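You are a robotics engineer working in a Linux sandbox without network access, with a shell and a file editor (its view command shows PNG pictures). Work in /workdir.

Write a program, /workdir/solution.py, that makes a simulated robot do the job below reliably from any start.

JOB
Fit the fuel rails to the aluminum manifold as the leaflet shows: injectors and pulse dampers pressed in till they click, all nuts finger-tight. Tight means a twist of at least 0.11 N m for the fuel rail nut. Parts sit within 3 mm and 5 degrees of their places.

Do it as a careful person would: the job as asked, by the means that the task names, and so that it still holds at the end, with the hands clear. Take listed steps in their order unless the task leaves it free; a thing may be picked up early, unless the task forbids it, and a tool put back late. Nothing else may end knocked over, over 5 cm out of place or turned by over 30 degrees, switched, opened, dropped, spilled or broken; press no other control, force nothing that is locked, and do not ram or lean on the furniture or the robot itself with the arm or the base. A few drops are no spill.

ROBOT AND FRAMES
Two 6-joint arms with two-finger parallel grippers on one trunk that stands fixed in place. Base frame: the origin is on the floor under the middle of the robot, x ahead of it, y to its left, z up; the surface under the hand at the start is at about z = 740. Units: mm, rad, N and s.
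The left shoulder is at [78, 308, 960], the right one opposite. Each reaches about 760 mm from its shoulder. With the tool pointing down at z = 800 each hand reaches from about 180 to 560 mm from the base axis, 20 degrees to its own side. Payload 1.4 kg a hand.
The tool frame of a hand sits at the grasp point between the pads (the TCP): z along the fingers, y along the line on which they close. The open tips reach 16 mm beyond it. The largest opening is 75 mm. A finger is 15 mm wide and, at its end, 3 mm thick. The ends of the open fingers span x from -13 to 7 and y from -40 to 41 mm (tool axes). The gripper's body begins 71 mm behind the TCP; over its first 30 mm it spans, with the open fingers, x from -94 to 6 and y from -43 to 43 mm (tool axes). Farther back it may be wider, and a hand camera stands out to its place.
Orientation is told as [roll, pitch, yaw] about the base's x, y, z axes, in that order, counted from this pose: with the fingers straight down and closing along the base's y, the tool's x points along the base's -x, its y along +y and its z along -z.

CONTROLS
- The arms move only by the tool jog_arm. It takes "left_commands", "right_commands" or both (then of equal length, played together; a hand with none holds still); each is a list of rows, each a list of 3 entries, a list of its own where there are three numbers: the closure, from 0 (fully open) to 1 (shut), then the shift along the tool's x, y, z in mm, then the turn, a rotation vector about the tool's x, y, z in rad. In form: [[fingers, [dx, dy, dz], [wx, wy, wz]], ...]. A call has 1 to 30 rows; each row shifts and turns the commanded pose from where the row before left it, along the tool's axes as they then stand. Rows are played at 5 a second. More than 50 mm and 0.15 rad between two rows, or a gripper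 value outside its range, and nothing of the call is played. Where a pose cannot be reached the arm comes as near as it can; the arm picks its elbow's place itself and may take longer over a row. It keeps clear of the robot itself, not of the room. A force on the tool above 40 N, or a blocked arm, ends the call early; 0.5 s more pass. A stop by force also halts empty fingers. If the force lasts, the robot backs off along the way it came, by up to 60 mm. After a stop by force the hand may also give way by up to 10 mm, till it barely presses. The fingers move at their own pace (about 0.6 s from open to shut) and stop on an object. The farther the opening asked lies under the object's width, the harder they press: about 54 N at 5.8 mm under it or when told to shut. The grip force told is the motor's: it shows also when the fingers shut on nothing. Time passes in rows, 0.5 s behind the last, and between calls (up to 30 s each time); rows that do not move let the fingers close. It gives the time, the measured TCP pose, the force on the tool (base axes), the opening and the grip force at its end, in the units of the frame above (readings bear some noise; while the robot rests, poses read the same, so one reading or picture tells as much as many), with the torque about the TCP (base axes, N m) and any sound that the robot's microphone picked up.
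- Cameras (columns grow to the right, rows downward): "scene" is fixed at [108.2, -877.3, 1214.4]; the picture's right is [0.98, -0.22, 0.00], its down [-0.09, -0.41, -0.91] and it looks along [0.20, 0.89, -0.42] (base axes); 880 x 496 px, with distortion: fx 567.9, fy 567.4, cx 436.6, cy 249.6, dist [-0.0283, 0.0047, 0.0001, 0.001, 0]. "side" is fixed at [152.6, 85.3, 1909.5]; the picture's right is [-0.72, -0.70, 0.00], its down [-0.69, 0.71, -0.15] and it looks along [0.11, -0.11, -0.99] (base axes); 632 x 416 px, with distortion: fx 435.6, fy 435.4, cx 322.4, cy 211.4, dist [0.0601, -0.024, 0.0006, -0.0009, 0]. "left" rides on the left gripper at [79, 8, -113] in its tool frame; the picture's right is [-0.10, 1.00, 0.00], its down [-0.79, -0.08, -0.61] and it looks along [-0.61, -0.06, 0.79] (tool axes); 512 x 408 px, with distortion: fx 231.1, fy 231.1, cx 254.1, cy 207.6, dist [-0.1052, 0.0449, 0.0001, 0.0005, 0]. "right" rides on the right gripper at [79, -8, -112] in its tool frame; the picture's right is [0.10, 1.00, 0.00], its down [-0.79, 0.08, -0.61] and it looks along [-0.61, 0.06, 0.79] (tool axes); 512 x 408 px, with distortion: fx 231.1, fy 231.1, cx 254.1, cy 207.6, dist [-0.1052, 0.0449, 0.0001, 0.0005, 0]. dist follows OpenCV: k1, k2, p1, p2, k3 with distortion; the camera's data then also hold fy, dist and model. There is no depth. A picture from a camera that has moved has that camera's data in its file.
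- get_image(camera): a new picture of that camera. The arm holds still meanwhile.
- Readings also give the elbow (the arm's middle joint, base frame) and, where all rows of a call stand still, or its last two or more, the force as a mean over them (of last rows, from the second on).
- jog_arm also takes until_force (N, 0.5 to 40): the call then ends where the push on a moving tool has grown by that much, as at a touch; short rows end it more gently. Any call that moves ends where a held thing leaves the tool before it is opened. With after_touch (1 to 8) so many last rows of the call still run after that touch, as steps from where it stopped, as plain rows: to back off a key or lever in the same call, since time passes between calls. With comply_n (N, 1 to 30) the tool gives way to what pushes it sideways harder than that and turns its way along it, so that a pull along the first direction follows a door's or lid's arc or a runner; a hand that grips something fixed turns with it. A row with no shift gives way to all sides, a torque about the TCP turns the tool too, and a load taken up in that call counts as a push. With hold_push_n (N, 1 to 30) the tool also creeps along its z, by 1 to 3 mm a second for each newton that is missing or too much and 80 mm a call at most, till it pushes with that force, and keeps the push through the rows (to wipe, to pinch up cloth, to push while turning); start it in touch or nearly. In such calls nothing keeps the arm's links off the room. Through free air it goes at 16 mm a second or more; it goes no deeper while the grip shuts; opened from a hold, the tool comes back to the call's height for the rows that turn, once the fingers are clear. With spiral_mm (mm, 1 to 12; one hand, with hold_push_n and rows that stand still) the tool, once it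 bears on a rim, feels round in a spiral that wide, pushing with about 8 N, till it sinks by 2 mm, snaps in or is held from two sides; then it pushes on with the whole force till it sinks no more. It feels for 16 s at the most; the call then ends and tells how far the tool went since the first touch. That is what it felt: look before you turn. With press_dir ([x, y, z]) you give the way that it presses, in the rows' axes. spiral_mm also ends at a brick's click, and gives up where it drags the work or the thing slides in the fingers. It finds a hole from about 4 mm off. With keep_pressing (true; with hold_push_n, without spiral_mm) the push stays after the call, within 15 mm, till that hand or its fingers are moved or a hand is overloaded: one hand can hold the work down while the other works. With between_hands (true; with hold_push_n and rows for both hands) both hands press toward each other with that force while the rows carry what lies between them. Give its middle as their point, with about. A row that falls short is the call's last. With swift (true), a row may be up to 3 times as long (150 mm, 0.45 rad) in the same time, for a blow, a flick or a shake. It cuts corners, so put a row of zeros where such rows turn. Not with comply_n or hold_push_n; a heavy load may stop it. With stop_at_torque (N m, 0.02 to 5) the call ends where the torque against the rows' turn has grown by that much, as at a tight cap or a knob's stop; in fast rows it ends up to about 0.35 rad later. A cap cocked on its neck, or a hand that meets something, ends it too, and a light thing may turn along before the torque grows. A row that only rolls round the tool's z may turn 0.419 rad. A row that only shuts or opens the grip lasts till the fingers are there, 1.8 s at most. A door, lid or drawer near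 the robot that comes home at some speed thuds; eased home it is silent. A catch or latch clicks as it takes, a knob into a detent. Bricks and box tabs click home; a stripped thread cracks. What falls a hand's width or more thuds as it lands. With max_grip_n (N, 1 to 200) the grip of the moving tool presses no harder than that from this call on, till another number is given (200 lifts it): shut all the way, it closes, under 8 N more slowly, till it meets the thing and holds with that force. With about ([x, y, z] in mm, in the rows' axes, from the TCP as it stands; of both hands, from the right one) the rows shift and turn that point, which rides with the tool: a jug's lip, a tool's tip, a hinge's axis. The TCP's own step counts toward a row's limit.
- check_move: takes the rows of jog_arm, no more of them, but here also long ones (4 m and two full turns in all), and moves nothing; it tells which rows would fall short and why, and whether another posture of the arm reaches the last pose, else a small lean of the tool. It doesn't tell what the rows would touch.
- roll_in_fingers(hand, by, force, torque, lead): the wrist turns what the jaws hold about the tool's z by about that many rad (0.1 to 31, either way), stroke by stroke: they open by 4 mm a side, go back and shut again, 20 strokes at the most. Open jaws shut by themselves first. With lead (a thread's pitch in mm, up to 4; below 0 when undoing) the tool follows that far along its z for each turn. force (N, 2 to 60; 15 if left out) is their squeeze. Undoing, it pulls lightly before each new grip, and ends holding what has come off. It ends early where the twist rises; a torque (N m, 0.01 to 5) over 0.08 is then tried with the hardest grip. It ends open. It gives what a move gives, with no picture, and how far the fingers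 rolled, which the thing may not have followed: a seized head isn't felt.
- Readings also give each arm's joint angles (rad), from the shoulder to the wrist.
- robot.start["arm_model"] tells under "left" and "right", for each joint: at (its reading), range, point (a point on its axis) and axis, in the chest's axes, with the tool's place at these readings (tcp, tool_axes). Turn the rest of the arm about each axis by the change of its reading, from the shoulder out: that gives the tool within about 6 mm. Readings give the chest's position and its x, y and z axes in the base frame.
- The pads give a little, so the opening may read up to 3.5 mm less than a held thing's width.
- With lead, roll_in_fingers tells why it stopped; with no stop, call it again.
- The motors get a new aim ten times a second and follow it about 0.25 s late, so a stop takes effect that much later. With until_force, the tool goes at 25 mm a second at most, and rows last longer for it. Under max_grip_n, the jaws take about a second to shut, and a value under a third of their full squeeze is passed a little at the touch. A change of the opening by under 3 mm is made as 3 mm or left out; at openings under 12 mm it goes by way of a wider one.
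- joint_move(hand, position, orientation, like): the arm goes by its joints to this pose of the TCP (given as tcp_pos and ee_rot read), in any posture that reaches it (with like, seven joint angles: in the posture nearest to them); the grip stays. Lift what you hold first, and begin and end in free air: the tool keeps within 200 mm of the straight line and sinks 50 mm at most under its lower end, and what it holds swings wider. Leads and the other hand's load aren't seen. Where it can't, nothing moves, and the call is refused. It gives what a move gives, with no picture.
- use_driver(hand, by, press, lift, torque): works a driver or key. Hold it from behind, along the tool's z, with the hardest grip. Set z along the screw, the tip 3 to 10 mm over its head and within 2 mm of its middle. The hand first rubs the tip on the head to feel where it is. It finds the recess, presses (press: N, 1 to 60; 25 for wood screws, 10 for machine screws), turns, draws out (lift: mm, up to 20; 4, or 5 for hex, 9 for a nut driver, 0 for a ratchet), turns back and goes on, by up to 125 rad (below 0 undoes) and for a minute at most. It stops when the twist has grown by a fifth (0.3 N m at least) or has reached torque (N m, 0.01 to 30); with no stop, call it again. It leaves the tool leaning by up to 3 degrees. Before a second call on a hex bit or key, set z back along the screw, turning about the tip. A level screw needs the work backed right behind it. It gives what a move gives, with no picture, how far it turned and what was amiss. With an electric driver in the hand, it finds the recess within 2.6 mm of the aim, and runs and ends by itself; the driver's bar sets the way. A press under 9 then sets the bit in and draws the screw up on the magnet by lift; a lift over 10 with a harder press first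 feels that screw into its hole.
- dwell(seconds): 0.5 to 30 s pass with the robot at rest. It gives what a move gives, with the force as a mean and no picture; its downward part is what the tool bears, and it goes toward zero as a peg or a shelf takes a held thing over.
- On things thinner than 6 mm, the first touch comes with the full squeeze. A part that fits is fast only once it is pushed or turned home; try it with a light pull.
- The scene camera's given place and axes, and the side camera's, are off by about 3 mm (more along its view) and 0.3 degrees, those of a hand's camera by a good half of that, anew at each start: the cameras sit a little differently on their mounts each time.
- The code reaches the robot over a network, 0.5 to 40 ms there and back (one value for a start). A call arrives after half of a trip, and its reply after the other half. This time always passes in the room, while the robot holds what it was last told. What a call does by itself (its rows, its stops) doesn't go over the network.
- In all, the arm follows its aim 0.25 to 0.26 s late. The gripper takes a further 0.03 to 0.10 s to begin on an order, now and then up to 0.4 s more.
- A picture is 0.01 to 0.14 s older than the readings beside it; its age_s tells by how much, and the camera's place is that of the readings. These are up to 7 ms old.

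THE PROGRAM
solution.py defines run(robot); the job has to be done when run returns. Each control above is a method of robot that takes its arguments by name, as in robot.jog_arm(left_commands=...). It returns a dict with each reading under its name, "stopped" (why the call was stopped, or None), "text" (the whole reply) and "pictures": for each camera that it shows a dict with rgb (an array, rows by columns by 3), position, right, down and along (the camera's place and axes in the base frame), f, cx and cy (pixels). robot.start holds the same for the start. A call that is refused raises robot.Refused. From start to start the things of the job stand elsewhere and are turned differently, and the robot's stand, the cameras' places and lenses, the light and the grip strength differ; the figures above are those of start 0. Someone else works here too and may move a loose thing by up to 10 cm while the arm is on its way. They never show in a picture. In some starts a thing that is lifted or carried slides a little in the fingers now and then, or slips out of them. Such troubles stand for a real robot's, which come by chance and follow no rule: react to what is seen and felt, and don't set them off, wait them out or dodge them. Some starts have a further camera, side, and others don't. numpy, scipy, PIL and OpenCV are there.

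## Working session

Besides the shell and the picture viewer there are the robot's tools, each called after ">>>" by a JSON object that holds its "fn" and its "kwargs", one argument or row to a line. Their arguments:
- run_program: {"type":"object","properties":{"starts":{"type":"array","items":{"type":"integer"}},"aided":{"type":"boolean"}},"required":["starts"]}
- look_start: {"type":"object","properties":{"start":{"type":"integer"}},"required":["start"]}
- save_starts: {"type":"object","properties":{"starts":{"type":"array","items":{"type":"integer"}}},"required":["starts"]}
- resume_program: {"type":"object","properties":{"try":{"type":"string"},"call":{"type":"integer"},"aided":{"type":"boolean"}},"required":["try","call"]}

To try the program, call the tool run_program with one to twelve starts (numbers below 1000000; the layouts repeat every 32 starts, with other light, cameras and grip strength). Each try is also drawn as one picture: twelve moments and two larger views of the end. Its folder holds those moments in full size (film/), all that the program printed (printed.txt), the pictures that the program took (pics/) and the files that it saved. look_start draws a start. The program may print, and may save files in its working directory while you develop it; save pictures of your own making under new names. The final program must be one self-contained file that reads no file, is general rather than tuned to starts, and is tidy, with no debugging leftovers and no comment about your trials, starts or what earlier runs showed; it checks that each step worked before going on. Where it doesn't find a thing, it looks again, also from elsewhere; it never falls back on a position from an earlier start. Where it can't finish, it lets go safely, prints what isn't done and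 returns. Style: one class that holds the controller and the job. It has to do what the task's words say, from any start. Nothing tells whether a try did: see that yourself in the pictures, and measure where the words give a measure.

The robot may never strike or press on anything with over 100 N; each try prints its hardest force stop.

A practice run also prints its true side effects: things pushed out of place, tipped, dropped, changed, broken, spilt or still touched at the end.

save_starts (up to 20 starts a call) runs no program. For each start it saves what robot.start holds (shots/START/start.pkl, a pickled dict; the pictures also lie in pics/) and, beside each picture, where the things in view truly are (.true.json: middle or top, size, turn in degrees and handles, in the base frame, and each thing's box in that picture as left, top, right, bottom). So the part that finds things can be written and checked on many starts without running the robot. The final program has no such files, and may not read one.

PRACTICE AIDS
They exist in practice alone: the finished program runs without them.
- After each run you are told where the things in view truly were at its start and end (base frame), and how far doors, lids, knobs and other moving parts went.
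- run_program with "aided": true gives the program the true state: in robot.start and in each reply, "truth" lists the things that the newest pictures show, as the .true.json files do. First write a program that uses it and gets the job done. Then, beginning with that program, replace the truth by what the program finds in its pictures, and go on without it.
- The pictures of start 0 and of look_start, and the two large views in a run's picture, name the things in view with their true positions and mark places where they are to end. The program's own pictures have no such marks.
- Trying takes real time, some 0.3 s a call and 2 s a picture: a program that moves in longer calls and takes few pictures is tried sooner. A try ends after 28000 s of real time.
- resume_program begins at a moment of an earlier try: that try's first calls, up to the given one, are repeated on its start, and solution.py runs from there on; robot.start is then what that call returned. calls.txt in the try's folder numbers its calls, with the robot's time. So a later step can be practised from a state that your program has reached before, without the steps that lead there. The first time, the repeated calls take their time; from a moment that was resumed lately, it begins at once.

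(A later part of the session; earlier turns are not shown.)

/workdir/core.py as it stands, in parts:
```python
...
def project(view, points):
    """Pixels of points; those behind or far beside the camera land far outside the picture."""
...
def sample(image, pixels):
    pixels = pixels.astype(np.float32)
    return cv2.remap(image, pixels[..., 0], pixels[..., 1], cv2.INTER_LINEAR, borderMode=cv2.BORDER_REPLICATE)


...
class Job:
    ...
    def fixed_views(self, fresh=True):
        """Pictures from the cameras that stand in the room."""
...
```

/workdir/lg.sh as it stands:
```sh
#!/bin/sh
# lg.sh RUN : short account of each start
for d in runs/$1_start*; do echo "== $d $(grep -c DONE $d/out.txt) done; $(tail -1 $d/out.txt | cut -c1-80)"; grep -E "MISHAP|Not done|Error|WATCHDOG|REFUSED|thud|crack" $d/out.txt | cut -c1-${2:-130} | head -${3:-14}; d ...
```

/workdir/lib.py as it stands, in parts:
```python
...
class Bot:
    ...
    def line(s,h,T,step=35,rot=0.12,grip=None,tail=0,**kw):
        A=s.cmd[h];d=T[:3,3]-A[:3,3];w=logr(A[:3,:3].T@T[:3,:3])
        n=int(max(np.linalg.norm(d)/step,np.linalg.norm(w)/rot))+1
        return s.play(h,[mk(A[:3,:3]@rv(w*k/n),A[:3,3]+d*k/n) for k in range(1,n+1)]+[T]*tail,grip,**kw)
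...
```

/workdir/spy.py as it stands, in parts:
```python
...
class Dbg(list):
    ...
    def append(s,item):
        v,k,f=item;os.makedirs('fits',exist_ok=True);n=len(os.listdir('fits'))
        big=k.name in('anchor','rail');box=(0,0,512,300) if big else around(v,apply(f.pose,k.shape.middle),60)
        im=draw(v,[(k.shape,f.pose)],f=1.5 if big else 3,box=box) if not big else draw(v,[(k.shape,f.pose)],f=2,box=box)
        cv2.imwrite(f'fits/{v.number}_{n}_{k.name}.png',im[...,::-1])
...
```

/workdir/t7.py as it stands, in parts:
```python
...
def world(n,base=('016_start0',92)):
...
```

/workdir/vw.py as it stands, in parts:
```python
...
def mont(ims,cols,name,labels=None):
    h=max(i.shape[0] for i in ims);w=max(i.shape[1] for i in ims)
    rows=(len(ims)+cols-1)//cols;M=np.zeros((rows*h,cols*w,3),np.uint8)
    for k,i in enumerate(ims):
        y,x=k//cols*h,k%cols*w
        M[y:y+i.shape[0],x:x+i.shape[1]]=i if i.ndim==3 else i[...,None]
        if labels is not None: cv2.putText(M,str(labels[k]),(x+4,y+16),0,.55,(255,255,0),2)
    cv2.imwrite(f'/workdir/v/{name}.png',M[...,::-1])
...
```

>>> {"fn": "run_program", "kwargs": {
  "starts": [9,14,4,5,27,0,12,10,22,2,19,31],
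  "aided": true
}}

```text
start 9: the program ran to its end; ended at 2186 s after 1080 calls; force stops 0; side effects: fr spacer on the floor; fr damper on the floor; picture: runs/035_start9/film.png
truly, at the start (base frame, mm): rail spacer middle [440.0, -119.0, 758.0], turned -156.0 degrees; rail spacer middle [690.0, -328.0, 758.0], turned 166.0 degrees; rail spacer middle [360.0, -246.0, 758.0], turned 18.0 degrees; rail spacer middle [411.0, -434.0, 758.0], turned -158.0 degrees; fuel rail middle [383.0, 210.0, 761.0], turned -84.0 degrees; fuel rail middle [368.0, -73.0, 761.0], turned 95.0 degrees; fuel injector middle [633.0, 239.0, 749.0], turned 86.0 degrees; fuel injector middle [394.0, 400.0, 749.0], turned -63.0 degrees; fuel injector middle [704.0, 454.0, 749.0], turned 44.0 degrees; fuel injector middle [477.0, 474.0, 749.0], turned -148.0 degrees; fuel injector middle [662.0, 307.0, 749.0], turned -164.0 degrees; fuel injector middle [590.0, 502.0, 749.0], turned -66.0 degrees; fuel rail nut middle [449.0, -154.0, 761.0], turned -10.0 degrees; fuel rail nut middle [483.0, -224.0, 761.0], turned -77.0 degrees; fuel rail nut middle [445.0, -192.0, 761.0], turned -70.0 degrees; fuel rail nut middle [683.0, -162.0, 745.0], turned -124.0 degrees
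truly, at the end (base frame, mm): rail spacer middle [639.0, 8.0, 820.0], turned -118.0 degrees; rail spacer middle [690.0, -328.0, 758.0], turned 166.0 degrees; rail spacer middle [638.0, 98.0, 820.0], turned 72.0 degrees; rail spacer middle [533.0, 178.0, 7.0], turned -101.0 degrees; fuel rail middle [383.0, 210.0, 761.0], turned -84.0 degrees; fuel rail middle [626.0, 55.0, 832.0], turned 91.0 degrees; fuel injector middle [633.0, 239.0, 749.0], turned 86.0 degrees; fuel injector middle [613.0, 47.0, 790.0], turned -93.0 degrees; fuel injector middle [704.0, 454.0, 749.0], turned 44.0 degrees; fuel injector middle [615.0, -43.0, 790.0], turned -86.0 degrees; fuel injector middle [662.0, 307.0, 749.0], turned -164.0 degrees; fuel injector middle [612.0, 137.0, 790.0], turned -91.0 degrees; fuel rail nut middle [638.0, 8.0, 847.0], turned -53.0 degrees; fuel rail nut middle [483.0, -224.0, 761.0], turned -77.0 degrees; fuel rail nut middle [637.0, 98.0, 847.0], turned -75.0 degrees; fuel rail nut middle [683.0, -162.0, 745.0], turned -124.0 degrees

start 14: the program ran to its end; ended at 1123 s after 608 calls; force stops 0; side effects: fr injector on the floor; fr injector on the floor; picture: runs/035_start14/film.png
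truly, at the start (base frame, mm): rail spacer middle [469.0, -76.0, 758.0], turned -105.0 degrees; rail spacer middle [565.0, -371.0, 758.0], turned 180.0 degrees; rail spacer middle [403.0, -211.0, 758.0], turned -30.0 degrees; rail spacer middle [529.0, -333.0, 758.0], turned 80.0 degrees; fuel rail middle [364.0, 389.0, 761.0], turned -80.0 degrees; fuel rail middle [380.0, -53.0, 761.0], turned -90.0 degrees; fuel injector middle [477.0, 295.0, 749.0], turned 77.0 degrees; fuel injector middle [350.0, 126.0, 749.0], turned 179.0 degrees; fuel injector middle [372.0, 210.0, 749.0], turned -11.0 degrees; fuel injector middle [685.0, 136.0, 749.0], turned -135.0 degrees; fuel injector middle [569.0, 510.0, 749.0], turned 64.0 degrees; fuel injector middle [706.0, 246.0, 749.0], turned 17.0 degrees; fuel rail nut middle [695.0, -211.0, 745.0], turned -156.0 degrees; fuel rail nut middle [483.0, -174.0, 761.0], turned -77.0 degrees; fuel rail nut middle [550.0, -102.0, 761.0], turned 41.0 degrees; fuel rail nut middle [613.0, -315.0, 745.0], turned 169.0 degrees
truly, at the end (base frame, mm): rail spacer middle [640.0, 55.0, 820.0], turned -125.0 degrees; rail spacer middle [565.0, -371.0, 758.0], turned 180.0 degrees; rail spacer middle [640.0, 145.0, 820.0], turned 16.0 degrees; rail spacer middle [529.0, -333.0, 758.0], turned 80.0 degrees; fuel rail middle [628.0, 102.0, 832.0], turned 90.0 degrees; fuel rail middle [380.0, -53.0, 761.0], turned -90.0 degrees; fuel injector middle [477.0, 295.0, 749.0], turned 77.0 degrees; fuel injector middle [615.0, 4.0, 790.0], turned -93.0 degrees; fuel injector middle [615.0, 94.0, 790.0], turned -93.0 degrees; fuel injector middle [616.0, 184.0, 790.0], turned -92.0 degrees; fuel injector middle [318.0, 223.0, 9.0], turned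 135.0 degrees; fuel injector middle [713.0, -250.0, 9.0], turned -127.0 degrees; fuel rail nut middle [695.0, -211.0, 745.0], turned -156.0 degrees; fuel rail nut middle [483.0, -174.0, 761.0], turned -77.0 degrees; fuel rail nut middle [640.0, 55.0, 853.0], turned -67.0 degrees; fuel rail nut middle [613.0, -315.0, 745.0], turned 169.0 degrees

start 4: the program ran to its end; ended at 1929 s after 968 calls; force stops 0; side effects: none; picture: runs/035_start4/film.png
truly, at the start (base frame, mm): rail spacer middle [657.0, 89.0, 758.0], turned 173.0 degrees; rail spacer middle [714.0, 10.0, 758.0], turned 146.0 degrees; rail spacer middle [340.0, -354.0, 758.0], turned 174.0 degrees; rail spacer middle [493.0, -421.0, 758.0], turned -68.0 degrees; fuel rail middle [303.0, 221.0, 761.0], turned -95.0 degrees; fuel rail middle [301.0, -66.0, 761.0], turned -87.0 degrees; fuel injector middle [646.0, 294.0, 749.0], turned 160.0 degrees; fuel injector middle [585.0, 483.0, 749.0], turned 99.0 degrees; fuel injector middle [380.0, 252.0, 749.0], turned -164.0 degrees; fuel injector middle [471.0, 450.0, 749.0], turned -115.0 degrees; fuel injector middle [636.0, 404.0, 749.0], turned 141.0 degrees; fuel injector middle [316.0, 416.0, 749.0], turned -81.0 degrees; fuel rail nut middle [360.0, -269.0, 745.0], turned 130.0 degrees; fuel rail nut middle [433.0, -224.0, 761.0], turned -77.0 degrees; fuel rail nut middle [531.0, -158.0, 761.0], turned 129.0 degrees; fuel rail nut middle [410.0, -406.0, 745.0], turned -73.0 degrees
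truly, at the end (base frame, mm): rail spacer middle [570.0, 106.0, 820.0], turned -109.0 degrees; rail spacer middle [714.0, 10.0, 758.0], turned 146.0 degrees; rail spacer middle [340.0, -354.0, 758.0], turned 174.0 degrees; rail spacer middle [571.0, 17.0, 820.0], turned 16.0 degrees; fuel rail middle [558.0, 64.0, 832.0], turned 90.0 degrees; fuel rail middle [301.0, -66.0, 761.0], turned -87.0 degrees; fuel injector middle [646.0, 294.0, 749.0], turned 160.0 degrees; fuel injector middle [585.0, 483.0, 749.0], turned 99.0 degrees; fuel injector middle [546.0, 146.0, 790.0], turned -92.0 degrees; fuel injector middle [547.0, -34.0, 790.0], turned -91.0 degrees; fuel injector middle [636.0, 404.0, 749.0], turned 141.0 degrees; fuel injector middle [546.0, 56.0, 790.0], turned -92.0 degrees; fuel rail nut middle [360.0, -269.0, 745.0], turned 130.0 degrees; fuel rail nut middle [570.0, 17.0, 847.0], turned -48.0 degrees; fuel rail nut middle [570.0, 107.0, 847.0], turned 152.0 degrees; fuel rail nut middle [410.0, -406.0, 745.0], turned -73.0 degrees

start 5: the program ran to its end; ended at 1667 s after 818 calls; force stops 0; side effects: none; picture: runs/035_start5/film.png
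truly, at the start (base frame, mm): rail spacer middle [689.0, -125.0, 758.0], turned 161.0 degrees; rail spacer middle [431.0, -86.0, 758.0], turned 138.0 degrees; rail spacer middle [581.0, -155.0, 758.0], turned 91.0 degrees; rail spacer middle [469.0, -346.0, 758.0], turned 152.0 degrees; fuel rail middle [280.0, 247.0, 761.0], turned -90.0 degrees; fuel rail middle [267.0, -61.0, 761.0], turned -87.0 degrees; fuel injector middle [222.0, 188.0, 749.0], turned 166.0 degrees; fuel injector middle [267.0, 512.0, 749.0], turned 69.0 degrees; fuel injector middle [308.0, 420.0, 749.0], turned -52.0 degrees; fuel injector middle [603.0, 326.0, 749.0], turned -49.0 degrees; fuel injector middle [596.0, 455.0, 749.0], turned -97.0 degrees; fuel injector middle [316.0, 332.0, 749.0], turned 159.0 degrees; fuel rail nut middle [570.0, -284.0, 745.0], turned -103.0 degrees; fuel rail nut middle [383.0, -174.0, 761.0], turned -77.0 degrees; fuel rail nut middle [458.0, -229.0, 761.0], turned -91.0 degrees; fuel rail nut middle [402.0, -343.0, 745.0], turned -46.0 degrees
truly, at the end (base frame, mm): rail spacer middle [689.0, -125.0, 758.0], turned 161.0 degrees; rail spacer middle [431.0, -86.0, 758.0], turned 138.0 degrees; rail spacer middle [541.0, 54.0, 820.0], turned 110.0 degrees; rail spacer middle [541.0, 143.0, 820.0], turned 151.0 degrees; fuel rail middle [529.0, 101.0, 832.0], turned 89.0 degrees; fuel rail middle [267.0, -61.0, 761.0], turned -87.0 degrees; fuel injector middle [222.0, 188.0, 749.0], turned 166.0 degrees; fuel injector middle [517.0, 93.0, 790.0], turned -91.0 degrees; fuel injector middle [290.0, 405.0, 749.0], turned 132.0 degrees; fuel injector middle [517.0, 183.0, 790.0], turned -91.0 degrees; fuel injector middle [516.0, 3.0, 790.0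], turned -87.0 degrees; fuel injector middle [316.0, 332.0, 749.0], turned 159.0 degrees; fuel rail nut middle [541.0, 144.0, 847.0], turned -121.0 degrees; fuel rail nut middle [661.0, 216.0, 748.0], turned -69.0 degrees; fuel rail nut middle [540.0, 54.0, 847.0], turned -15.0 degrees; fuel rail nut middle [402.0, -343.0, 745.0], turned -46.0 degrees

start 27: the program ran to its end; ended at 2135 s after 1064 calls; force stops 1, the hardest at 40 N; side effects: none; picture: runs/035_start27/film.png
truly, at the start (base frame, mm): rail spacer middle [242.0, -311.0, 758.0], turned 113.0 degrees; rail spacer middle [353.0, -436.0, 758.0], turned -96.0 degrees; rail spacer middle [437.0, -486.0, 758.0], turned 18.0 degrees; rail spacer middle [634.0, -266.0, 758.0], turned -162.0 degrees; fuel rail middle [258.0, 274.0, 761.0], turned 106.0 degrees; fuel rail middle [249.0, -105.0, 761.0], turned -91.0 degrees; fuel injector middle [552.0, 363.0, 749.0], turned -167.0 degrees; fuel injector middle [604.0, 32.0, 749.0], turned 9.0 degrees; fuel injector middle [416.0, 192.0, 749.0], turned 40.0 degrees; fuel injector middle [369.0, 268.0, 780.0], turned -66.0 degrees; fuel injector middle [562.0, 281.0, 749.0], turned 44.0 degrees; fuel injector middle [588.0, 201.0, 749.0], turned 37.0 degrees; fuel rail nut middle [593.0, -388.0, 745.0], turned -173.0 degrees; fuel rail nut middle [384.0, -261.0, 761.0], turned -79.0 degrees; fuel rail nut middle [537.0, -262.0, 748.0], turned -91.0 degrees; fuel rail nut middle [484.0, -208.0, 761.0], turned 156.0 degrees
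truly, at the end (base frame, mm): rail spacer middle [242.0, -311.0, 758.0], turned 113.0 degrees; rail spacer middle [353.0, -436.0, 758.0], turned -96.0 degrees; rail spacer middle [541.0, -48.0, 820.0], turned -146.0 degrees; fuel rail middle [258.0, 274.0, 761.0], turned 106.0 degrees; fuel rail middle [529.0, 0.0, 832.0], turned 89.0 degrees; fuel injector middle [517.0, -8.0, 790.0], turned -93.0 degrees; fuel injector middle [604.0, 32.0, 749.0], turned 9.0 degrees; fuel injector middle [518.0, 82.0, 790.0], turned -92.0 degrees; fuel injector middle [516.0, -98.0, 790.0], turned -87.0 degrees; fuel injector middle [562.0, 281.0, 749.0], turned 44.0 degrees; fuel injector middle [588.0, 201.0, 749.0], turned 37.0 degrees; fuel rail nut middle [542.0, 42.0, 847.0], turned -44.0 degrees; fuel rail nut middle [384.0, -262.0, 761.0], turned -91.0 degrees; fuel rail nut middle [537.0, -262.0, 748.0], turned -91.0 degrees; fuel rail nut middle [541.0, -48.0, 847.0], turned -74.0 degrees; pulse damper middle [519.0, 116.0, 857.0], turned -125.0 degrees

start 0: the program ran to its end; ended at 2238 s after 1121 calls; force stops 0; side effects: fr nut is still touched; picture: runs/035_start0/film.png
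truly, at the start (base frame, mm): rail spacer middle [225.0, -273.0, 758.0], turned 24.0 degrees; rail spacer middle [182.0, -139.0, 758.0], turned -68.0 degrees; rail spacer middle [273.0, -24.0, 758.0], turned 93.0 degrees; rail spacer middle [511.0, -248.0, 758.0], turned 125.0 degrees; fuel rail middle [210.0, 196.0, 761.0], turned -94.0 degrees; fuel rail middle [230.0, -103.0, 761.0], turned -90.0 degrees; fuel injector middle [480.0, 485.0, 749.0], turned -16.0 degrees; fuel injector middle [571.0, 298.0, 749.0], turned 160.0 degrees; fuel injector middle [303.0, 241.0, 749.0], turned 75.0 degrees; fuel injector middle [385.0, 305.0, 780.0], turned -90.0 degrees; fuel injector middle [278.0, 370.0, 749.0], turned -32.0 degrees; fuel injector middle [370.0, 472.0, 749.0], turned -8.0 degrees; fuel rail nut middle [280.0, -394.0, 745.0], turned -89.0 degrees; fuel rail nut middle [319.0, -246.0, 761.0], turned -76.0 degrees; fuel rail nut middle [314.0, -395.0, 745.0], turned -66.0 degrees; fuel rail nut middle [337.0, -125.0, 745.0], turned -96.0 degrees
truly, at the end (base frame, mm): rail spacer middle [225.0, -273.0, 758.0], turned 24.0 degrees; rail spacer middle [182.0, -139.0, 758.0], turned -68.0 degrees; rail spacer middle [491.0, 95.0, 820.0], turned 57.0 degrees; rail spacer middle [491.0, 5.0, 820.0], turned -174.0 degrees; fuel rail middle [478.0, 52.0, 832.0], turned 90.0 degrees; fuel rail middle [230.0, -103.0, 761.0], turned -90.0 degrees; fuel injector middle [466.0, 44.0, 790.0], turned -92.0 degrees; fuel injector middle [571.0, 298.0, 749.0], turned 160.0 degrees; fuel injector middle [303.0, 241.0, 749.0], turned 75.0 degrees; fuel injector middle [466.0, -46.0, 790.0], turned -93.0 degrees; fuel injector middle [278.0, 370.0, 749.0], turned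 -32.0 degrees; fuel injector middle [466.0, 134.0, 790.0], turned -90.0 degrees; fuel rail nut middle [490.0, 5.0, 847.0], turned -80.0 degrees; fuel rail nut middle [322.0, -247.0, 761.0], turned -52.0 degrees; fuel rail nut middle [314.0, -395.0, 745.0], turned -66.0 degrees; fuel rail nut middle [490.0, 95.0, 852.0], turned 96.0 degrees

start 12: the program ran to its end; ended at 1463 s after 724 calls; force stops 0; side effects: none; picture: runs/035_start12/film.png
truly, at the start (base frame, mm): rail spacer middle [555.0, -292.0, 758.0], turned -3.0 degrees; rail spacer middle [264.0, -363.0, 758.0], turned -156.0 degrees; rail spacer middle [277.0, -323.0, 758.0], turned 109.0 degrees; rail spacer middle [564.0, -372.0, 758.0], turned -128.0 degrees; fuel rail middle [260.0, 162.0, 761.0], turned -88.0 degrees; fuel rail middle [280.0, -153.0, 761.0], turned -90.0 degrees; fuel injector middle [311.0, 354.0, 749.0], turned 16.0 degrees; fuel injector middle [419.0, 190.0, 749.0], turned 107.0 degrees; fuel injector middle [443.0, 387.0, 749.0], turned -98.0 degrees; fuel injector middle [337.0, 211.0, 749.0], turned -8.0 degrees; fuel injector middle [607.0, 182.0, 749.0], turned -74.0 degrees; fuel injector middle [567.0, 278.0, 749.0], turned 170.0 degrees; fuel rail nut middle [425.0, -170.0, 745.0], turned -137.0 degrees; fuel rail nut middle [377.0, -271.0, 761.0], turned -77.0 degrees; fuel rail nut middle [339.0, -306.0, 761.0], turned 126.0 degrees; fuel rail nut middle [235.0, -252.0, 745.0], turned 178.0 degrees
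truly, at the end (base frame, mm): rail spacer middle [359.0, 44.0, 820.0], turned 51.0 degrees; rail spacer middle [264.0, -363.0, 758.0], turned -156.0 degrees; rail spacer middle [277.0, -323.0, 758.0], turned 109.0 degrees; rail spacer middle [360.0, -45.0, 820.0], turned 14.0 degrees; fuel rail middle [260.0, 162.0, 761.0], turned -88.0 degrees; fuel rail middle [372.0, -3.0, 832.0], turned -90.0 degrees; fuel injector middle [384.0, -6.0, 790.0], turned -87.0 degrees; fuel injector middle [419.0, 190.0, 749.0], turned 107.0 degrees; fuel injector middle [384.0, -96.0, 790.0], turned -92.0 degrees; fuel injector middle [384.0, 84.0, 790.0], turned -85.0 degrees; fuel injector middle [607.0, 182.0, 749.0], turned -74.0 degrees; fuel injector middle [567.0, 278.0, 749.0], turned 170.0 degrees; fuel rail nut middle [425.0, -170.0, 745.0], turned -137.0 degrees; fuel rail nut middle [360.0, -46.0, 847.0], turned 56.0 degrees; fuel rail nut middle [339.0, -306.0, 761.0], turned 126.0 degrees; fuel rail nut middle [360.0, 44.0, 847.0], turned -139.0 degrees

start 10: the program ran to its end; ended at 1422 s after 662 calls; force stops 0; side effects: none; picture: runs/035_start10/film.png
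truly, at the start (base frame, mm): rail spacer middle [547.0, -229.0, 758.0], turned -10.0 degrees; rail spacer middle [337.0, -279.0, 758.0], turned 175.0 degrees; rail spacer middle [526.0, -348.0, 747.0], turned -113.0 degrees; rail spacer middle [248.0, -417.0, 758.0], turned -109.0 degrees; fuel rail middle [220.0, 55.0, 761.0], turned 85.0 degrees; fuel rail middle [230.0, -261.0, 761.0], turned -88.0 degrees; fuel injector middle [382.0, 298.0, 749.0], turned -148.0 degrees; fuel injector middle [512.0, 335.0, 749.0], turned 11.0 degrees; fuel injector middle [551.0, 111.0, 749.0], turned -23.0 degrees; fuel injector middle [309.0, 100.0, 749.0], turned 80.0 degrees; fuel injector middle [210.0, 263.0, 749.0], turned -8.0 degrees; fuel injector middle [635.0, 156.0, 749.0], turned 21.0 degrees; fuel rail nut middle [506.0, -399.0, 745.0], turned -132.0 degrees; fuel rail nut middle [347.0, -379.0, 761.0], turned -76.0 degrees; fuel rail nut middle [428.0, -363.0, 761.0], turned 17.0 degrees; fuel rail nut middle [308.0, -476.0, 761.0], turned -170.0 degrees
truly, at the end (base frame, mm): rail spacer middle [309.0, -144.0, 820.0], turned 44.0 degrees; rail spacer middle [310.0, -54.0, 820.0], turned -156.0 degrees; rail spacer middle [526.0, -348.0, 747.0], turned -113.0 degrees; rail spacer middle [248.0, -417.0, 758.0], turned -109.0 degrees; fuel rail middle [220.0, 55.0, 761.0], turned 85.0 degrees; fuel rail middle [321.0, -101.0, 832.0], turned -90.0 degrees; fuel injector middle [333.0, -195.0, 790.0], turned -94.0 degrees; fuel injector middle [333.0, -105.0, 790.0], turned -92.0 degrees; fuel injector middle [334.0, -15.0, 790.0], turned -92.0 degrees; fuel injector middle [309.0, 100.0, 749.0], turned 80.0 degrees; fuel injector middle [210.0, 263.0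, 749.0], turned -8.0 degrees; fuel injector middle [635.0, 156.0, 749.0], turned 21.0 degrees; fuel rail nut middle [506.0, -399.0, 745.0], turned -132.0 degrees; fuel rail nut middle [347.0, -379.0, 761.0], turned -76.0 degrees; fuel rail nut middle [309.0, -144.0, 847.0], turned 18.0 degrees; fuel rail nut middle [310.0, -54.0, 847.0], turned -59.0 degrees

start 22: the program ran to its end; ended at 1998 s after 1029 calls; force stops 2, the hardest at 50 N; side effects: none; picture: runs/035_start22/film.png
truly, at the start (base frame, mm): rail spacer middle [420.0, -385.0, 758.0], turned -22.0 degrees; rail spacer middle [542.0, -30.0, 758.0], turned 137.0 degrees; rail spacer middle [411.0, -348.0, 758.0], turned 76.0 degrees; rail spacer middle [311.0, -341.0, 758.0], turned 33.0 degrees; fuel rail middle [253.0, 181.0, 761.0], turned 90.0 degrees; fuel rail middle [206.0, -123.0, 761.0], turned -88.0 degrees; fuel injector middle [523.0, 380.0, 749.0], turned 102.0 degrees; fuel injector middle [450.0, 565.0, 749.0], turned -3.0 degrees; fuel injector middle [544.0, 309.0, 749.0], turned 62.0 degrees; fuel injector middle [556.0, 156.0, 749.0], turned -38.0 degrees; fuel injector middle [206.0, 528.0, 749.0], turned 148.0 degrees; fuel injector middle [237.0, 364.0, 749.0], turned -164.0 degrees; fuel rail nut middle [193.0, 64.0, 745.0], turned 150.0 degrees; fuel rail nut middle [333.0, -174.0, 761.0], turned -77.0 degrees; fuel rail nut middle [530.0, -105.0, 745.0], turned 125.0 degrees; pulse damper middle [539.0, 14.0, 754.0], turned 89.0 degrees
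truly, at the end (base frame, mm): rail spacer middle [308.0, 147.0, 820.0], turned -8.0 degrees; rail spacer middle [308.0, 58.0, 820.0], turned -161.0 degrees; rail spacer middle [411.0, -348.0, 758.0], turned 76.0 degrees; rail spacer middle [311.0, -341.0, 758.0], turned 33.0 degrees; fuel rail middle [320.0, 100.0, 832.0], turned -90.0 degrees; fuel rail middle [206.0, -123.0, 761.0], turned -88.0 degrees; fuel injector middle [523.0, 380.0, 749.0], turned 102.0 degrees; fuel injector middle [332.0, 96.0, 790.0], turned -93.0 degrees; fuel injector middle [544.0, 309.0, 749.0], turned 62.0 degrees; fuel injector middle [556.0, 156.0, 749.0], turned -38.0 degrees; fuel injector middle [331.0, 6.0, 790.0], turned -94.0 degrees; fuel injector middle [333.0, 186.0, 790.0], turned -92.0 degrees; fuel rail nut middle [308.0, 147.0, 847.0], turned 134.0 degrees; fuel rail nut middle [340.0, -188.0, 749.0], turned 81.0 degrees; fuel rail nut middle [308.0, 57.0, 847.0], turned 140.0 degrees; pulse damper middle [332.0, -16.0, 857.0], turned 119.0 degrees

start 2: the program ran to its end; ended at 1421 s after 718 calls; force stops 0; side effects: none; picture: runs/035_start2/film.png
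truly, at the start (base frame, mm): rail spacer middle [397.0, -425.0, 758.0], turned -47.0 degrees; rail spacer middle [539.0, -190.0, 758.0], turned 56.0 degrees; rail spacer middle [527.0, -283.0, 758.0], turned 128.0 degrees; rail spacer middle [340.0, -381.0, 758.0], turned 48.0 degrees; fuel rail middle [233.0, 205.0, 761.0], turned -90.0 degrees; fuel rail middle [229.0, -103.0, 761.0], turned -93.0 degrees; fuel injector middle [654.0, 238.0, 749.0], turned -33.0 degrees; fuel injector middle [562.0, 248.0, 749.0], turned 49.0 degrees; fuel injector middle [221.0, 384.0, 749.0], turned -52.0 degrees; fuel injector middle [339.0, 467.0, 749.0], turned -89.0 degrees; fuel injector middle [513.0, 439.0, 749.0], turned -89.0 degrees; fuel injector middle [342.0, 235.0, 749.0], turned -84.0 degrees; fuel rail nut middle [423.0, -122.0, 745.0], turned 89.0 degrees; fuel rail nut middle [333.0, -224.0, 761.0], turned -77.0 degrees; fuel rail nut middle [505.0, -239.0, 745.0], turned -125.0 degrees; fuel rail nut middle [386.0, -130.0, 745.0], turned 137.0 degrees
truly, at the end (base frame, mm): rail spacer middle [397.0, -425.0, 758.0], turned -47.0 degrees; rail spacer middle [309.0, 7.0, 820.0], turned 102.0 degrees; rail spacer middle [310.0, 97.0, 820.0], turned -160.0 degrees; rail spacer middle [340.0, -381.0, 758.0], turned 48.0 degrees; fuel rail middle [233.0, 205.0, 761.0], turned -90.0 degrees; fuel rail middle [322.0, 49.0, 832.0], turned -90.0 degrees; fuel injector middle [654.0, 238.0, 749.0], turned -33.0 degrees; fuel injector middle [562.0, 248.0, 749.0], turned 49.0 degrees; fuel injector middle [221.0, 384.0, 749.0], turned -52.0 degrees; fuel injector middle [333.0, -45.0, 790.0], turned -91.0 degrees; fuel injector middle [334.0, 45.0, 790.0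], turned -87.0 degrees; fuel injector middle [334.0, 135.0, 790.0], turned -92.0 degrees; fuel rail nut middle [423.0, -122.0, 745.0], turned 89.0 degrees; fuel rail nut middle [310.0, 6.0, 847.0], turned 103.0 degrees; fuel rail nut middle [310.0, 96.0, 847.0], turned -51.0 degrees; fuel rail nut middle [386.0, -130.0, 745.0], turned 137.0 degrees

start 19: the program ran to its end; ended at 1390 s after 667 calls; force stops 0; side effects: none; picture: runs/035_start19/film.png
truly, at the start (base frame, mm): rail spacer middle [657.0, -152.0, 758.0], turned -158.0 degrees; rail spacer middle [336.0, -481.0, 758.0], turned -131.0 degrees; rail spacer middle [552.0, -282.0, 758.0], turned -149.0 degrees; rail spacer middle [628.0, -452.0, 758.0], turned 47.0 degrees; fuel rail middle [317.0, 29.0, 761.0], turned -98.0 degrees; fuel rail middle [342.0, -311.0, 761.0], turned -92.0 degrees; fuel injector middle [442.0, 330.0, 749.0], turned 144.0 degrees; fuel injector middle [615.0, 308.0, 749.0], turned -66.0 degrees; fuel injector middle [491.0, 95.0, 749.0], turned 104.0 degrees; fuel injector middle [627.0, 154.0, 749.0], turned -142.0 degrees; fuel injector middle [630.0, 80.0, 749.0], turned 82.0 degrees; fuel injector middle [343.0, 228.0, 749.0], turned -12.0 degrees; fuel rail nut middle [602.0, -390.0, 745.0], turned 9.0 degrees; fuel rail nut middle [433.0, -374.0, 761.0], turned -77.0 degrees; fuel rail nut middle [602.0, -324.0, 745.0], turned -51.0 degrees; fuel rail nut middle [485.0, -315.0, 761.0], turned 66.0 degrees
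truly, at the end (base frame, mm): rail spacer middle [657.0, -152.0, 758.0], turned -158.0 degrees; rail spacer middle [410.0, -56.0, 820.0], turned -49.0 degrees; rail spacer middle [552.0, -282.0, 758.0], turned -149.0 degrees; rail spacer middle [410.0, -146.0, 820.0], turned 35.0 degrees; fuel rail middle [422.0, -104.0, 832.0], turned -90.0 degrees; fuel rail middle [342.0, -311.0, 761.0], turned -92.0 degrees; fuel injector middle [446.0, 331.0, 749.0], turned 144.0 degrees; fuel injector middle [434.0, -107.0, 790.0], turned -91.0 degrees; fuel injector middle [491.0, 95.0, 749.0], turned 104.0 degrees; fuel injector middle [435.0, -197.0, 790.0], turned -87.0 degrees; fuel injector middle [630.0, 80.0, 749.0], turned 82.0 degrees; fuel injector middle [433.0, -17.0, 790.0], turned -92.0 degrees; fuel rail nut middle [410.0, -56.0, 847.0], turned -157.0 degrees; fuel rail nut middle [433.0, -374.0, 761.0], turned -77.0 degrees; fuel rail nut middle [410.0, -146.0, 847.0], turned 66.0 degrees; fuel rail nut middle [485.0, -315.0, 761.0], turned 66.0 degrees

start 31: the program ran to its end; ended at 2426 s after 1192 calls; force stops 0; side effects: fr injector on the floor; fr injector on the floor; fr injector on the floor; picture: runs/035_start31/film.png
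truly, at the start (base frame, mm): rail spacer middle [711.0, -140.0, 758.0], turned 165.0 degrees; rail spacer middle [382.0, 171.0, 758.0], turned 151.0 degrees; rail spacer middle [611.0, -356.0, 758.0], turned 10.0 degrees; rail spacer middle [547.0, -82.0, 758.0], turned -70.0 degrees; fuel rail middle [351.0, 347.0, 761.0], turned -89.0 degrees; fuel rail middle [380.0, -53.0, 761.0], turned -90.0 degrees; fuel injector middle [518.0, 550.0, 749.0], turned 116.0 degrees; fuel injector middle [677.0, 177.0, 749.0], turned 148.0 degrees; fuel injector middle [676.0, 329.0, 749.0], turned -74.0 degrees; fuel injector middle [423.0, 492.0, 749.0], turned 43.0 degrees; fuel injector middle [454.0, 295.0, 749.0], turned 20.0 degrees; fuel injector middle [424.0, 373.0, 749.0], turned -24.0 degrees; fuel rail nut middle [323.0, 136.0, 745.0], turned 120.0 degrees; fuel rail nut middle [481.0, -195.0, 761.0], turned -72.0 degrees; fuel rail nut middle [474.0, -164.0, 761.0], turned -74.0 degrees; fuel rail nut middle [333.0, -4.0, 745.0], turned -156.0 degrees
truly, at the end (base frame, mm): rail spacer middle [711.0, -140.0, 758.0], turned 165.0 degrees; rail spacer middle [382.0, 171.0, 758.0], turned 151.0 degrees; rail spacer middle [611.0, -356.0, 758.0], turned 10.0 degrees; rail spacer middle [547.0, -82.0, 758.0], turned -70.0 degrees; fuel rail middle [351.0, 347.0, 761.0], turned -89.0 degrees; fuel rail middle [380.0, -53.0, 761.0], turned -90.0 degrees; fuel injector middle [199.0, 749.0, 9.0], turned 172.0 degrees; fuel injector middle [677.0, 177.0, 749.0], turned 148.0 degrees; fuel injector middle [484.0, 4.0, 790.0], turned -88.0 degrees; fuel injector middle [191.0, 535.0, 9.0], turned -62.0 degrees; fuel injector middle [285.0, 223.0, 9.0], turned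 -176.0 degrees; fuel injector middle [484.0, 94.0, 790.0], turned -88.0 degrees; fuel rail nut middle [323.0, 136.0, 745.0], turned 120.0 degrees; fuel rail nut middle [481.0, -195.0, 761.0], turned -72.0 degrees; fuel rail nut middle [474.0, -164.0, 761.0], turned -74.0 degrees; fuel rail nut middle [333.0, -4.0, 745.0], turned -156.0 degrees
```

```bash
cd /workdir; ./lg.sh 035 140 16
```

```text
== runs/035_start0 7 done; WATCHDOG
 564 #301 MISHAP fetch the part isn't where it was
 896 #469 MISHAP deliver the part doesn't go into its place
1109 #577 MISHAP deliver the part doesn't go into its place
1315 #679 MISHAP deliver the part doesn't go into its place
1575 #811 MISHAP deliver the part doesn't go into its place
1968 #984 MISHAP tighten the fingers didn't meet the nut as they should
2064 #1035 MISHAP tighten out of reach
WATCHDOG
== runs/035_start10 9 done; 1422 #662 END 1965 s real 93 s cpu
 582 #285 MISHAP fetch the part isn't where it was
 752 #381 MISHAP tighten the fingers didn't meet the nut as they should
 761 #388 MISHAP tighten the fingers didn't meet the nut as they should
1111 #528 MISHAP tighten the fingers didn't meet the nut as they should
1346 #620 MISHAP tighten stopped in row 18 (left hand): the held thing left the tool; the commanded pose is now the measured one
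== runs/035_start12 9 done; 1463 #724 END 2191 s real 100 s cpu
1012 #512 MISHAP tighten stopped in row 5 (right hand): the held thing left the tool; the commanded pose is now the measured one
1039 #527 MISHAP tighten the fingers didn't meet the nut as they should
1125 #577 MISHAP tighten the fingers didn't meet the nut as they should
1143 #586 MISHAP tighten the fingers didn't meet the nut as they should
== runs/035_start14 6 done; WATCHDOG
 329 #161 MISHAP fetch the fingers don't get round the part
 346 #169 MISHAP fetch the part isn't where it was
 500 #245 MISHAP fetch the fingers don't get round the part
 513 #255 MISHAP fetch the fingers don't get round the part
 523 #263 MISHAP fetch the fingers don't get round the part
 525 #265 MISHAP fetch the part can't be picked up
 553 #280 jog_arm None >> heard: thud / stops so far: 1
 567 #285 MISHAP fetch the part isn't where it was
 617 #311 MISHAP fetch the fingers don't get round the part
 628 #320 MISHAP fetch the fingers don't get round the part
 638 #328 MISHAP fetch the fingers don't get round the part
 648 #336 MISHAP fetch the fingers don't get round the part
 650 #338 MISHAP fetch the part can't be picked up
 696 #364 jog_arm stopped in row 5 (left hand): the held thing left the tool; the commanded pose is now the measured one >> heard: thud, thu
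 700 #365 MISHAP deliver the part has left the fingers
 997 #536 MISHAP tighten out of reach
== runs/035_start19 9 done; 1390 #667 END 2001 s real 82 s cpu
 656 #347 MISHAP fetch the part isn't where it was
 726 #383 MISHAP tighten the fingers didn't meet the nut as they should
 736 #390 MISHAP tighten the fingers didn't meet the nut as they should
1033 #501 MISHAP fetch the part isn't where it was
== runs/035_start2 9 done; 1420 #718 END 2051 s real 74 s cpu
 708 #380 MISHAP deliver the part doesn't go into its place
 771 #416 MISHAP fetch the part isn't where it was
== runs/035_start22 9 done; 1998 #1029 END 2733 s real 89 s cpu
 722 #376 MISHAP fetch stopped in row 1 (right hand): the force on the tool passed its limit at 40 N (the readings are from after the stop);
 807 #418 MISHAP tighten the fingers didn't meet the nut as they should
1059 #525 MISHAP fetch the fingers didn't meet the part as they should
1083 #533 MISHAP fetch the part isn't where it was
1114 #549 MISHAP fetch no part is within reach
1142 #561 MISHAP fetch no part is within reach
1156 #571 REFUSED joint_move it found no way there; nothing moved
1157 #572 MISHAP fetch out of reach
1381 #713 MISHAP deliver the part doesn't go into its place
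1565 #829 MISHAP deliver the part doesn't go into its place
1626 #865 MISHAP tighten the fingers didn't meet the nut as they should
1679 #891 MISHAP tighten the fingers didn't meet the nut as they should
1685 #893 MISHAP back_off stopped in row 1 (left hand): the force on the tool passed its limit at 50 N (the readings are from after the stop
== runs/035_start27 9 done; 2135 #1064 END 3038 s real 76 s cpu
 232 #101 MISHAP fetch the part isn't where it was
 653 #332 MISHAP fetch the part isn't where it was
 716 #364 MISHAP fetch stopped in row 2 (right hand): the force on the tool passed its limit at 40 N (the readings are from after the stop);
 765 #390 MISHAP deliver out of reach
 829 #412 MISHAP tighten out of reach
 842 #419 MISHAP tighten the fingers didn't meet the nut as they should
 850 #425 MISHAP tighten the fingers didn't meet the nut as they should
1314 #650 MISHAP deliver the part doesn't go into its place
1484 #748 MISHAP deliver out of reach
1841 #905 MISHAP tighten stopped in row 6 (left hand): the held thing left the tool; the commanded pose is now the measured one
1864 #918 MISHAP tighten stopped in row 4 (left hand): the held thing left the tool; the commanded pose is now the measured one
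1885 #930 MISHAP tighten stopped in row 6 (left hand): the held thing left the tool; the commanded pose is now the measured one
2083 #1039 MISHAP deliver the part doesn't go into its place
== runs/035_start31 2 done; WATCHDOG
 431 #226 jog_arm None >> heard: thud, thud
 446 #231 MISHAP fetch the part isn't where it was
 532 #277 jog_arm None >> heard: thud
 544 #282 MISHAP fetch the part isn't where it was
 607 #318 jog_arm None >> heard: thud
 618 #323 MISHAP fetch the part isn't where it was
 790 #405 MISHAP fetch no part is within reach
 922 #468 MISHAP fetch no part is within reach
1047 #530 MISHAP fetch no part is within reach
1177 #589 MISHAP fetch no part is within reach
1296 #649 MISHAP fetch no part is within reach
1415 #705 MISHAP fetch no part is within reach
1546 #766 MISHAP fetch no part is within reach
1672 #826 MISHAP fetch no part is within reach
1789 #883 MISHAP fetch no part is within reach
1915 #943 MISHAP fetch no part is within reach
== runs/035_start4 9 done; 1929 #968 END 2769 s real 81 s cpu
 463 #237 MISHAP fetch the part isn't where it was
 724 #385 MISHAP deliver stopped in row 6 (left hand): the arm was blocked; the commanded pose is now the measured one
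 729 #388 MISHAP deliver the place for the part isn't where it was
 754 #403 MISHAP deliver out of reach
 762 #406 MISHAP tighten the place for the part has moved
 763 #407 MISHAP back_off out of reach
 996 #515 MISHAP tighten the fingers didn't meet the nut as they should
1385 #719 MISHAP deliver the part doesn't go into its place
1533 #792 MISHAP deliver out of reach
1619 #826 MISHAP tighten the fingers didn't meet the nut as they should
== runs/035_start5 9 done; 1667 #818 END 2293 s real 99 s cpu
 321 #163 MISHAP deliver the part has left the fingers
 512 #269 MISHAP deliver the part has left the fingers
 835 #457 jog_arm stopped in row 5 (left hand): the held thing left the tool; the commanded pose is now the measured one >> heard: thud / st
 838 #458 MISHAP deliver the part has left the fingers
 843 #462 MISHAP tighten the nut isn't in its place
 892 #489 MISHAP deliver out of reach
== runs/035_start9 9 done; 2186 #1080 END 2858 s real 74 s cpu
 278 #130 MISHAP fetch the part isn't where it was
 293 #135 MISHAP fetch the part isn't where it was
 657 #333 jog_arm None >> heard: thud, thud / stops so far: 1
 690 #343 MISHAP fetch the part isn't where it was
 953 #484 MISHAP tighten out of reach
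1004 #509 MISHAP tighten the fingers didn't meet the nut as they should
1025 #519 MISHAP tighten stopped in row 2 (left hand): the held thing left the tool; the commanded pose is now the measured one
1045 #530 MISHAP tighten the fingers didn't meet the nut as they should
1046 #531 MISHAP back_off out of reach
1148 #584 MISHAP tighten the fingers didn't meet the nut as they should
1232 #629 MISHAP tighten stopped in row 1 (right hand): the held thing left the tool; the commanded pose is now the measured one
1234 #630 MISHAP back_off out of reach
1263 #644 MISHAP tighten the fingers didn't meet the nut as they should
1332 #683 MISHAP tighten the fingers didn't meet the nut as they should
1607 #825 MISHAP tighten the fingers didn't meet the nut as they should
2042 #1016 jog_arm None >> heard: thud, thud / stops so far: 1
```

```bash
cd /workdir; sh_() { awk -v a=$2 -v b=$3 '{n=substr($2,2)+0} $2 ~ /^#/ && n>=a && n<=b' runs/035_start$1/out.txt | cut -c1-${4:-175}; echo; }; declare -f sh_ > /tmp/sh.sh; cat > seg.sh <<'E'
#!/bin/sh
# seg.sh RUN START from to [width]
awk -v a=$3 -v b=$4 '{s=$0; sub(/^ *[0-9]+ #/,"",s); n=s+0} /^ *[0-9]+ #/ && n>=a && n<=b' runs/$1_start$2/out.txt | sed 's/  */ /g' | cut -c1-${5:-170}; echo
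E
chmod +x seg.sh; ./seg.sh 035 31 205 232; ./seg.sh 035 31 262 283;./seg.sh 035 9 318 343; ./seg.sh 035 9 1005 1020
```

```text
 401 #207 settle 2 [-4.42 0.83 -3.8 ]
 402 #208 shut 28.5 28.9 9 [-5.12 -0.73 -2.81]
 402 #208 yaw -1.0
 403 #209 yaw -0.3
 403 #209 yaw -0.3
 405 #210 press 8.0 0.8 [-0.97 1.55 -3.81 0.22 0.4 0.02] [ 2.8 -1.6 6.2]
 406 #211 press 16.0 -0.3 [-1.45 2.07 -4.93 0.32 0.55 0.17] [-1.4 -0.1 12.2]
 406 #212 jog_arm None >> heard: snap
 407 #212 press 24.0 -2.8 [-3.76 2.04 -7.43 0.22 0.84 -0. ] [ 2.3 -0.4 23.4]
 411 #215 DONE injector
 411 #215 PLAN injector [16.72 16.66] l@[445 324] t91 l6 w29.8 | l@[264 241] t91 l6 w29.8 | l@[264 241] t91 l35 w29.8 | l@rack[484 424] t0 l57 w29.8 | l@rack[484 424] t0 
 420 #217 confirm injector 0.71 0.72 [-0.23 0.45 0.24]
 421 #218 settle 1 [ 1.1 0.85 -0.46]
 424 #220 shut 29.1 29.8 12 [-0.91 0.4 -0.13]
 425 #222 grasp 0 0.71 166 [-0.64 -0.16 0.39] [ 0.56 -0.4 0.87]
 425 #222 PLAN 12.5 l@[264 241] t91 l5 w29.1 | l@[264 241] t91 l35 w29.8 | l@rack[484 424] t0 l57 w29.8 | l@rack[484 424] t0 l24 w16.4 | l@seat[492 190] t0 l24 w16.4
 430 #224 grasp 0 0.62 165 [-0. 0.01 -0.01] [-0.2 0.05 -0.19]
 431 #225 down [ 0.54 -0.61 -2.17 -0.39 -0.23 -0.04] [0.6 1.1 2.5]
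 431 #226 jog_arm None >> heard: thud, thud
 434 #227 PLAN injector [16.71 10.6 ] l@[264 241] t91 l35 w29.8 | l@rack[484 424] t0 l57 w29.8 | l@rack[484 424] t0 l24 w16.4 | l@seat[492 190] t0 l24 w16.4
 439 #229 confirm injector 0.0 0.0 [-2.03 -0.56 -0. ]
 439 #229 gone spacer [162.44 144.84 747.64]
 446 #231 gone injector [264.39 240.69 750.25]
 446 #231 MISHAP fetch the part isn't where it was

 502 #262 sweep left 2 2 1
 502 #262 gone spacer [181.17 177.05 747.59]
 506 #263 PLAN injector [16.71] l@[404 514] t91 l6 w29.8 | l@[322 534] t91 l6 w29.8 | l@[322 534] t91 l51 w29.8 | l@rack[484 362] t0 l40 w29.8 | l@rack[484 362] t0 l24 w1
 512 #265 confirm injector 0.33 0.4 [-0.64 -0.49 0.37]
 513 #266 settle 1 [1. 0.15 0.68]
 517 #269 settle 2 [0.78 2.73 1.46]
 518 #270 shut 28.8 29.8 12 [1.5 2.56 1.16]
 520 #272 grasp 7 0.44 125 [-1.32 -0.07 0.23] [ 0.04 3.72 -0.31]
 520 #272 PLAN 12.9 l@[322 534] t91 l7 w28.8 | l@[322 534] t91 l51 w29.8 | l@rack[484 362] t0 l40 w29.8 | l@rack[484 362] t0 l24 w16.4 | l@seat[492 190] t0 l24 w16.4
 531 #275 grasp 7 0.52 126 [ 0.17 -0.08 -0.36] [-0.54 -0.21 -0.28]
 532 #276 down [ 0.6 1. 1.56 0.04 -0.21 0.15] [1.4 0.2 5.9]
 532 #277 jog_arm None >> heard: thud
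 535 #278 PLAN injector [10.59] l@[322 534] t91 l51 w29.8 | l@rack[484 362] t0 l40 w29.8 | l@rack[484 362] t0 l24 w16.4 | l@seat[492 190] t0 l24 w16.4
 540 #280 confirm injector 0.0 0.0 [0. 0. 0.]
 544 #282 gone spacer [232.88 445.48 740.15]
 544 #282 gone injector [321.88 533.85 750.25]
 544 #282 MISHAP fetch the part isn't where it was

 630 #318 jog_arm None >> stops so far: 1
 634 #319 confirm spacer 0.69 0.82 [-1.37 -1.62 0.77]
 634 #320 jog_arm None >> stops so far: 1
 635 #321 jog_arm None >> stops so far: 1
 636 #322 jog_arm None >> stops so far: 1
 637 #322 settle 3 [-1.71 0.47 -1.06]
 637 #323 jog_arm None >> stops so far: 1
 639 #324 jog_arm None >> stops so far: 1
 640 #325 jog_arm None >> stops so far: 1
 641 #325 settle 2 [0.5 0.52 0.2 ]
 641 #326 jog_arm None >> stops so far: 1
 642 #326 shut 14.2 15.2 18 [-0.14 -0.63 0.38]
 642 #327 jog_arm None >> stops so far: 1
 644 #328 grasp 0 0.83 41 [-0.17 -0.11 0.28] [ 0.3 -0.28 -0.14]
 644 #328 PLAN 5.2 r@[260 -15] t0 l40 w14.2 | l@[260 -15] t0 l45 w15.2 | l@seat[638 99] t0 l45 w15.2
 644 #329 jog_arm None >> stops so far: 1
 651 #330 jog_arm None >> stops so far: 1
 655 #331 grasp 0 0.88 40 [-0.07 -0.03 0.36] [-0.03 -0.22 0.04]
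 655 #332 jog_arm None >> stops so far: 1
 657 #332 down [ 1.52 -0.53 -1.64 -0.08 -0.2 -0.29] [ 1. -0.2 2.7]
 657 #333 jog_arm None >> heard: thud, thud / stops so far: 1
 658 #334 jog_arm None >> stops so far: 1
 660 #334 PLAN spacer [7.25 3.62] l@[260 -15] t0 l45 w15.2 | l@seat[638 99] t0 l45 w15.2
 660 #335 jog_arm None >> stops so far: 1
 667 #336 jog_arm None >> stops so far: 1
 668 #337 jog_arm None >> stops so far: 1
 675 #338 jog_arm None >> stops so far: 1
 676 #339 confirm spacer 0.0 0.02 [-0.9 0.23 0.05]
 676 #340 jog_arm None >> stops so far: 1
 683 #341 jog_arm None >> stops so far: 1
 685 #342 jog_arm None >> stops so far: 1
 690 #343 gone spacer [260. -15. 740.05]
 690 #343 MISHAP fetch the part isn't where it was

2022 #1005 confirm damper 0.84 0.87 [ 0.4 0.14 -0.05]
2022 #1006 jog_arm None >> stops so far: 1
2024 #1007 jog_arm None >> stops so far: 1
2025 #1007 settle 2 [0.99 0.82 1. ]
2025 #1008 jog_arm None >> stops so far: 1
2026 #1009 jog_arm None >> stops so far: 1
2027 #1009 shut 29.3 30.4 18 [-0.65 -0.89 0.01]
2027 #1010 jog_arm None >> stops so far: 1
2028 #1011 grasp 0 0.81 59 [-0.96 -0.24 0.43] [0.18 1.47 0.03]
2028 #1011 PLAN 7.5 r@[260 -15] t0 l32 w29.3 | l@[260 -15] t0 l33 w30.3 | l@seat[614 172] t0 l33 w30.3
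2028 #1012 jog_arm None >> stops so far: 1
2036 #1013 jog_arm None >> stops so far: 1
2040 #1014 grasp 0 0.84 59 [ 0.09 -0.04 -0.14] [ 0.02 0.04 -0.02]
2040 #1015 jog_arm None >> stops so far: 1
2042 #1015 down [ 2.06 -1.74 -2.05 -0.43 0.05 -0.56] [-0.1 0.6 1.9]
2042 #1016 jog_arm None >> heard: thud, thud / stops so far: 1
2043 #1017 jog_arm None >> stops so far: 1
2044 #1017 PLAN damper [39.84 3.92] l@[260 -15] t0 l33 w30.3 | l@seat[614 172] t0 l33 w30.3
2044 #1018 jog_arm None >> stops so far: 1
2052 #1019 jog_arm None >> stops so far: 1
2054 #1020 jog_arm None >> stops so far: 1
```

```bash
cd /workdir; cat > t16.py <<'E'
from t7 import *
ims=[];L=[]
for n in (0,10,4,31,9,8):
    j=world(n);V=j.fixed_views(False);m=j.manifold[:2,3]
    xs,ys=np.arange(500,-420,-3.0),np.arange(900,-900,-3.0)
    g=np.stack([*np.meshgrid(xs+m[0],ys+m[1],indexing='ij'),np.full((len(xs),len(ys)),740.)],-1)
    v=V[0];im=np.clip(sample(v.image,project(v,g)),0,255).astype(np.uint8).copy()
    for x in (-300,-200): cv2.line(im,(0,int((500-x)/3)),(600,int((500-x)/3)),(255,0,0),1)
    for y in (-600,600): cv2.line(im,(int((900-y)/3),0),(int((900-y)/3),400),(0,0,255),1)
    ims.append(im);L.append(f'{n} {m}')
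mont(ims,2,'a',L)
E
python3 t16.py
```

```text
(no output)
```

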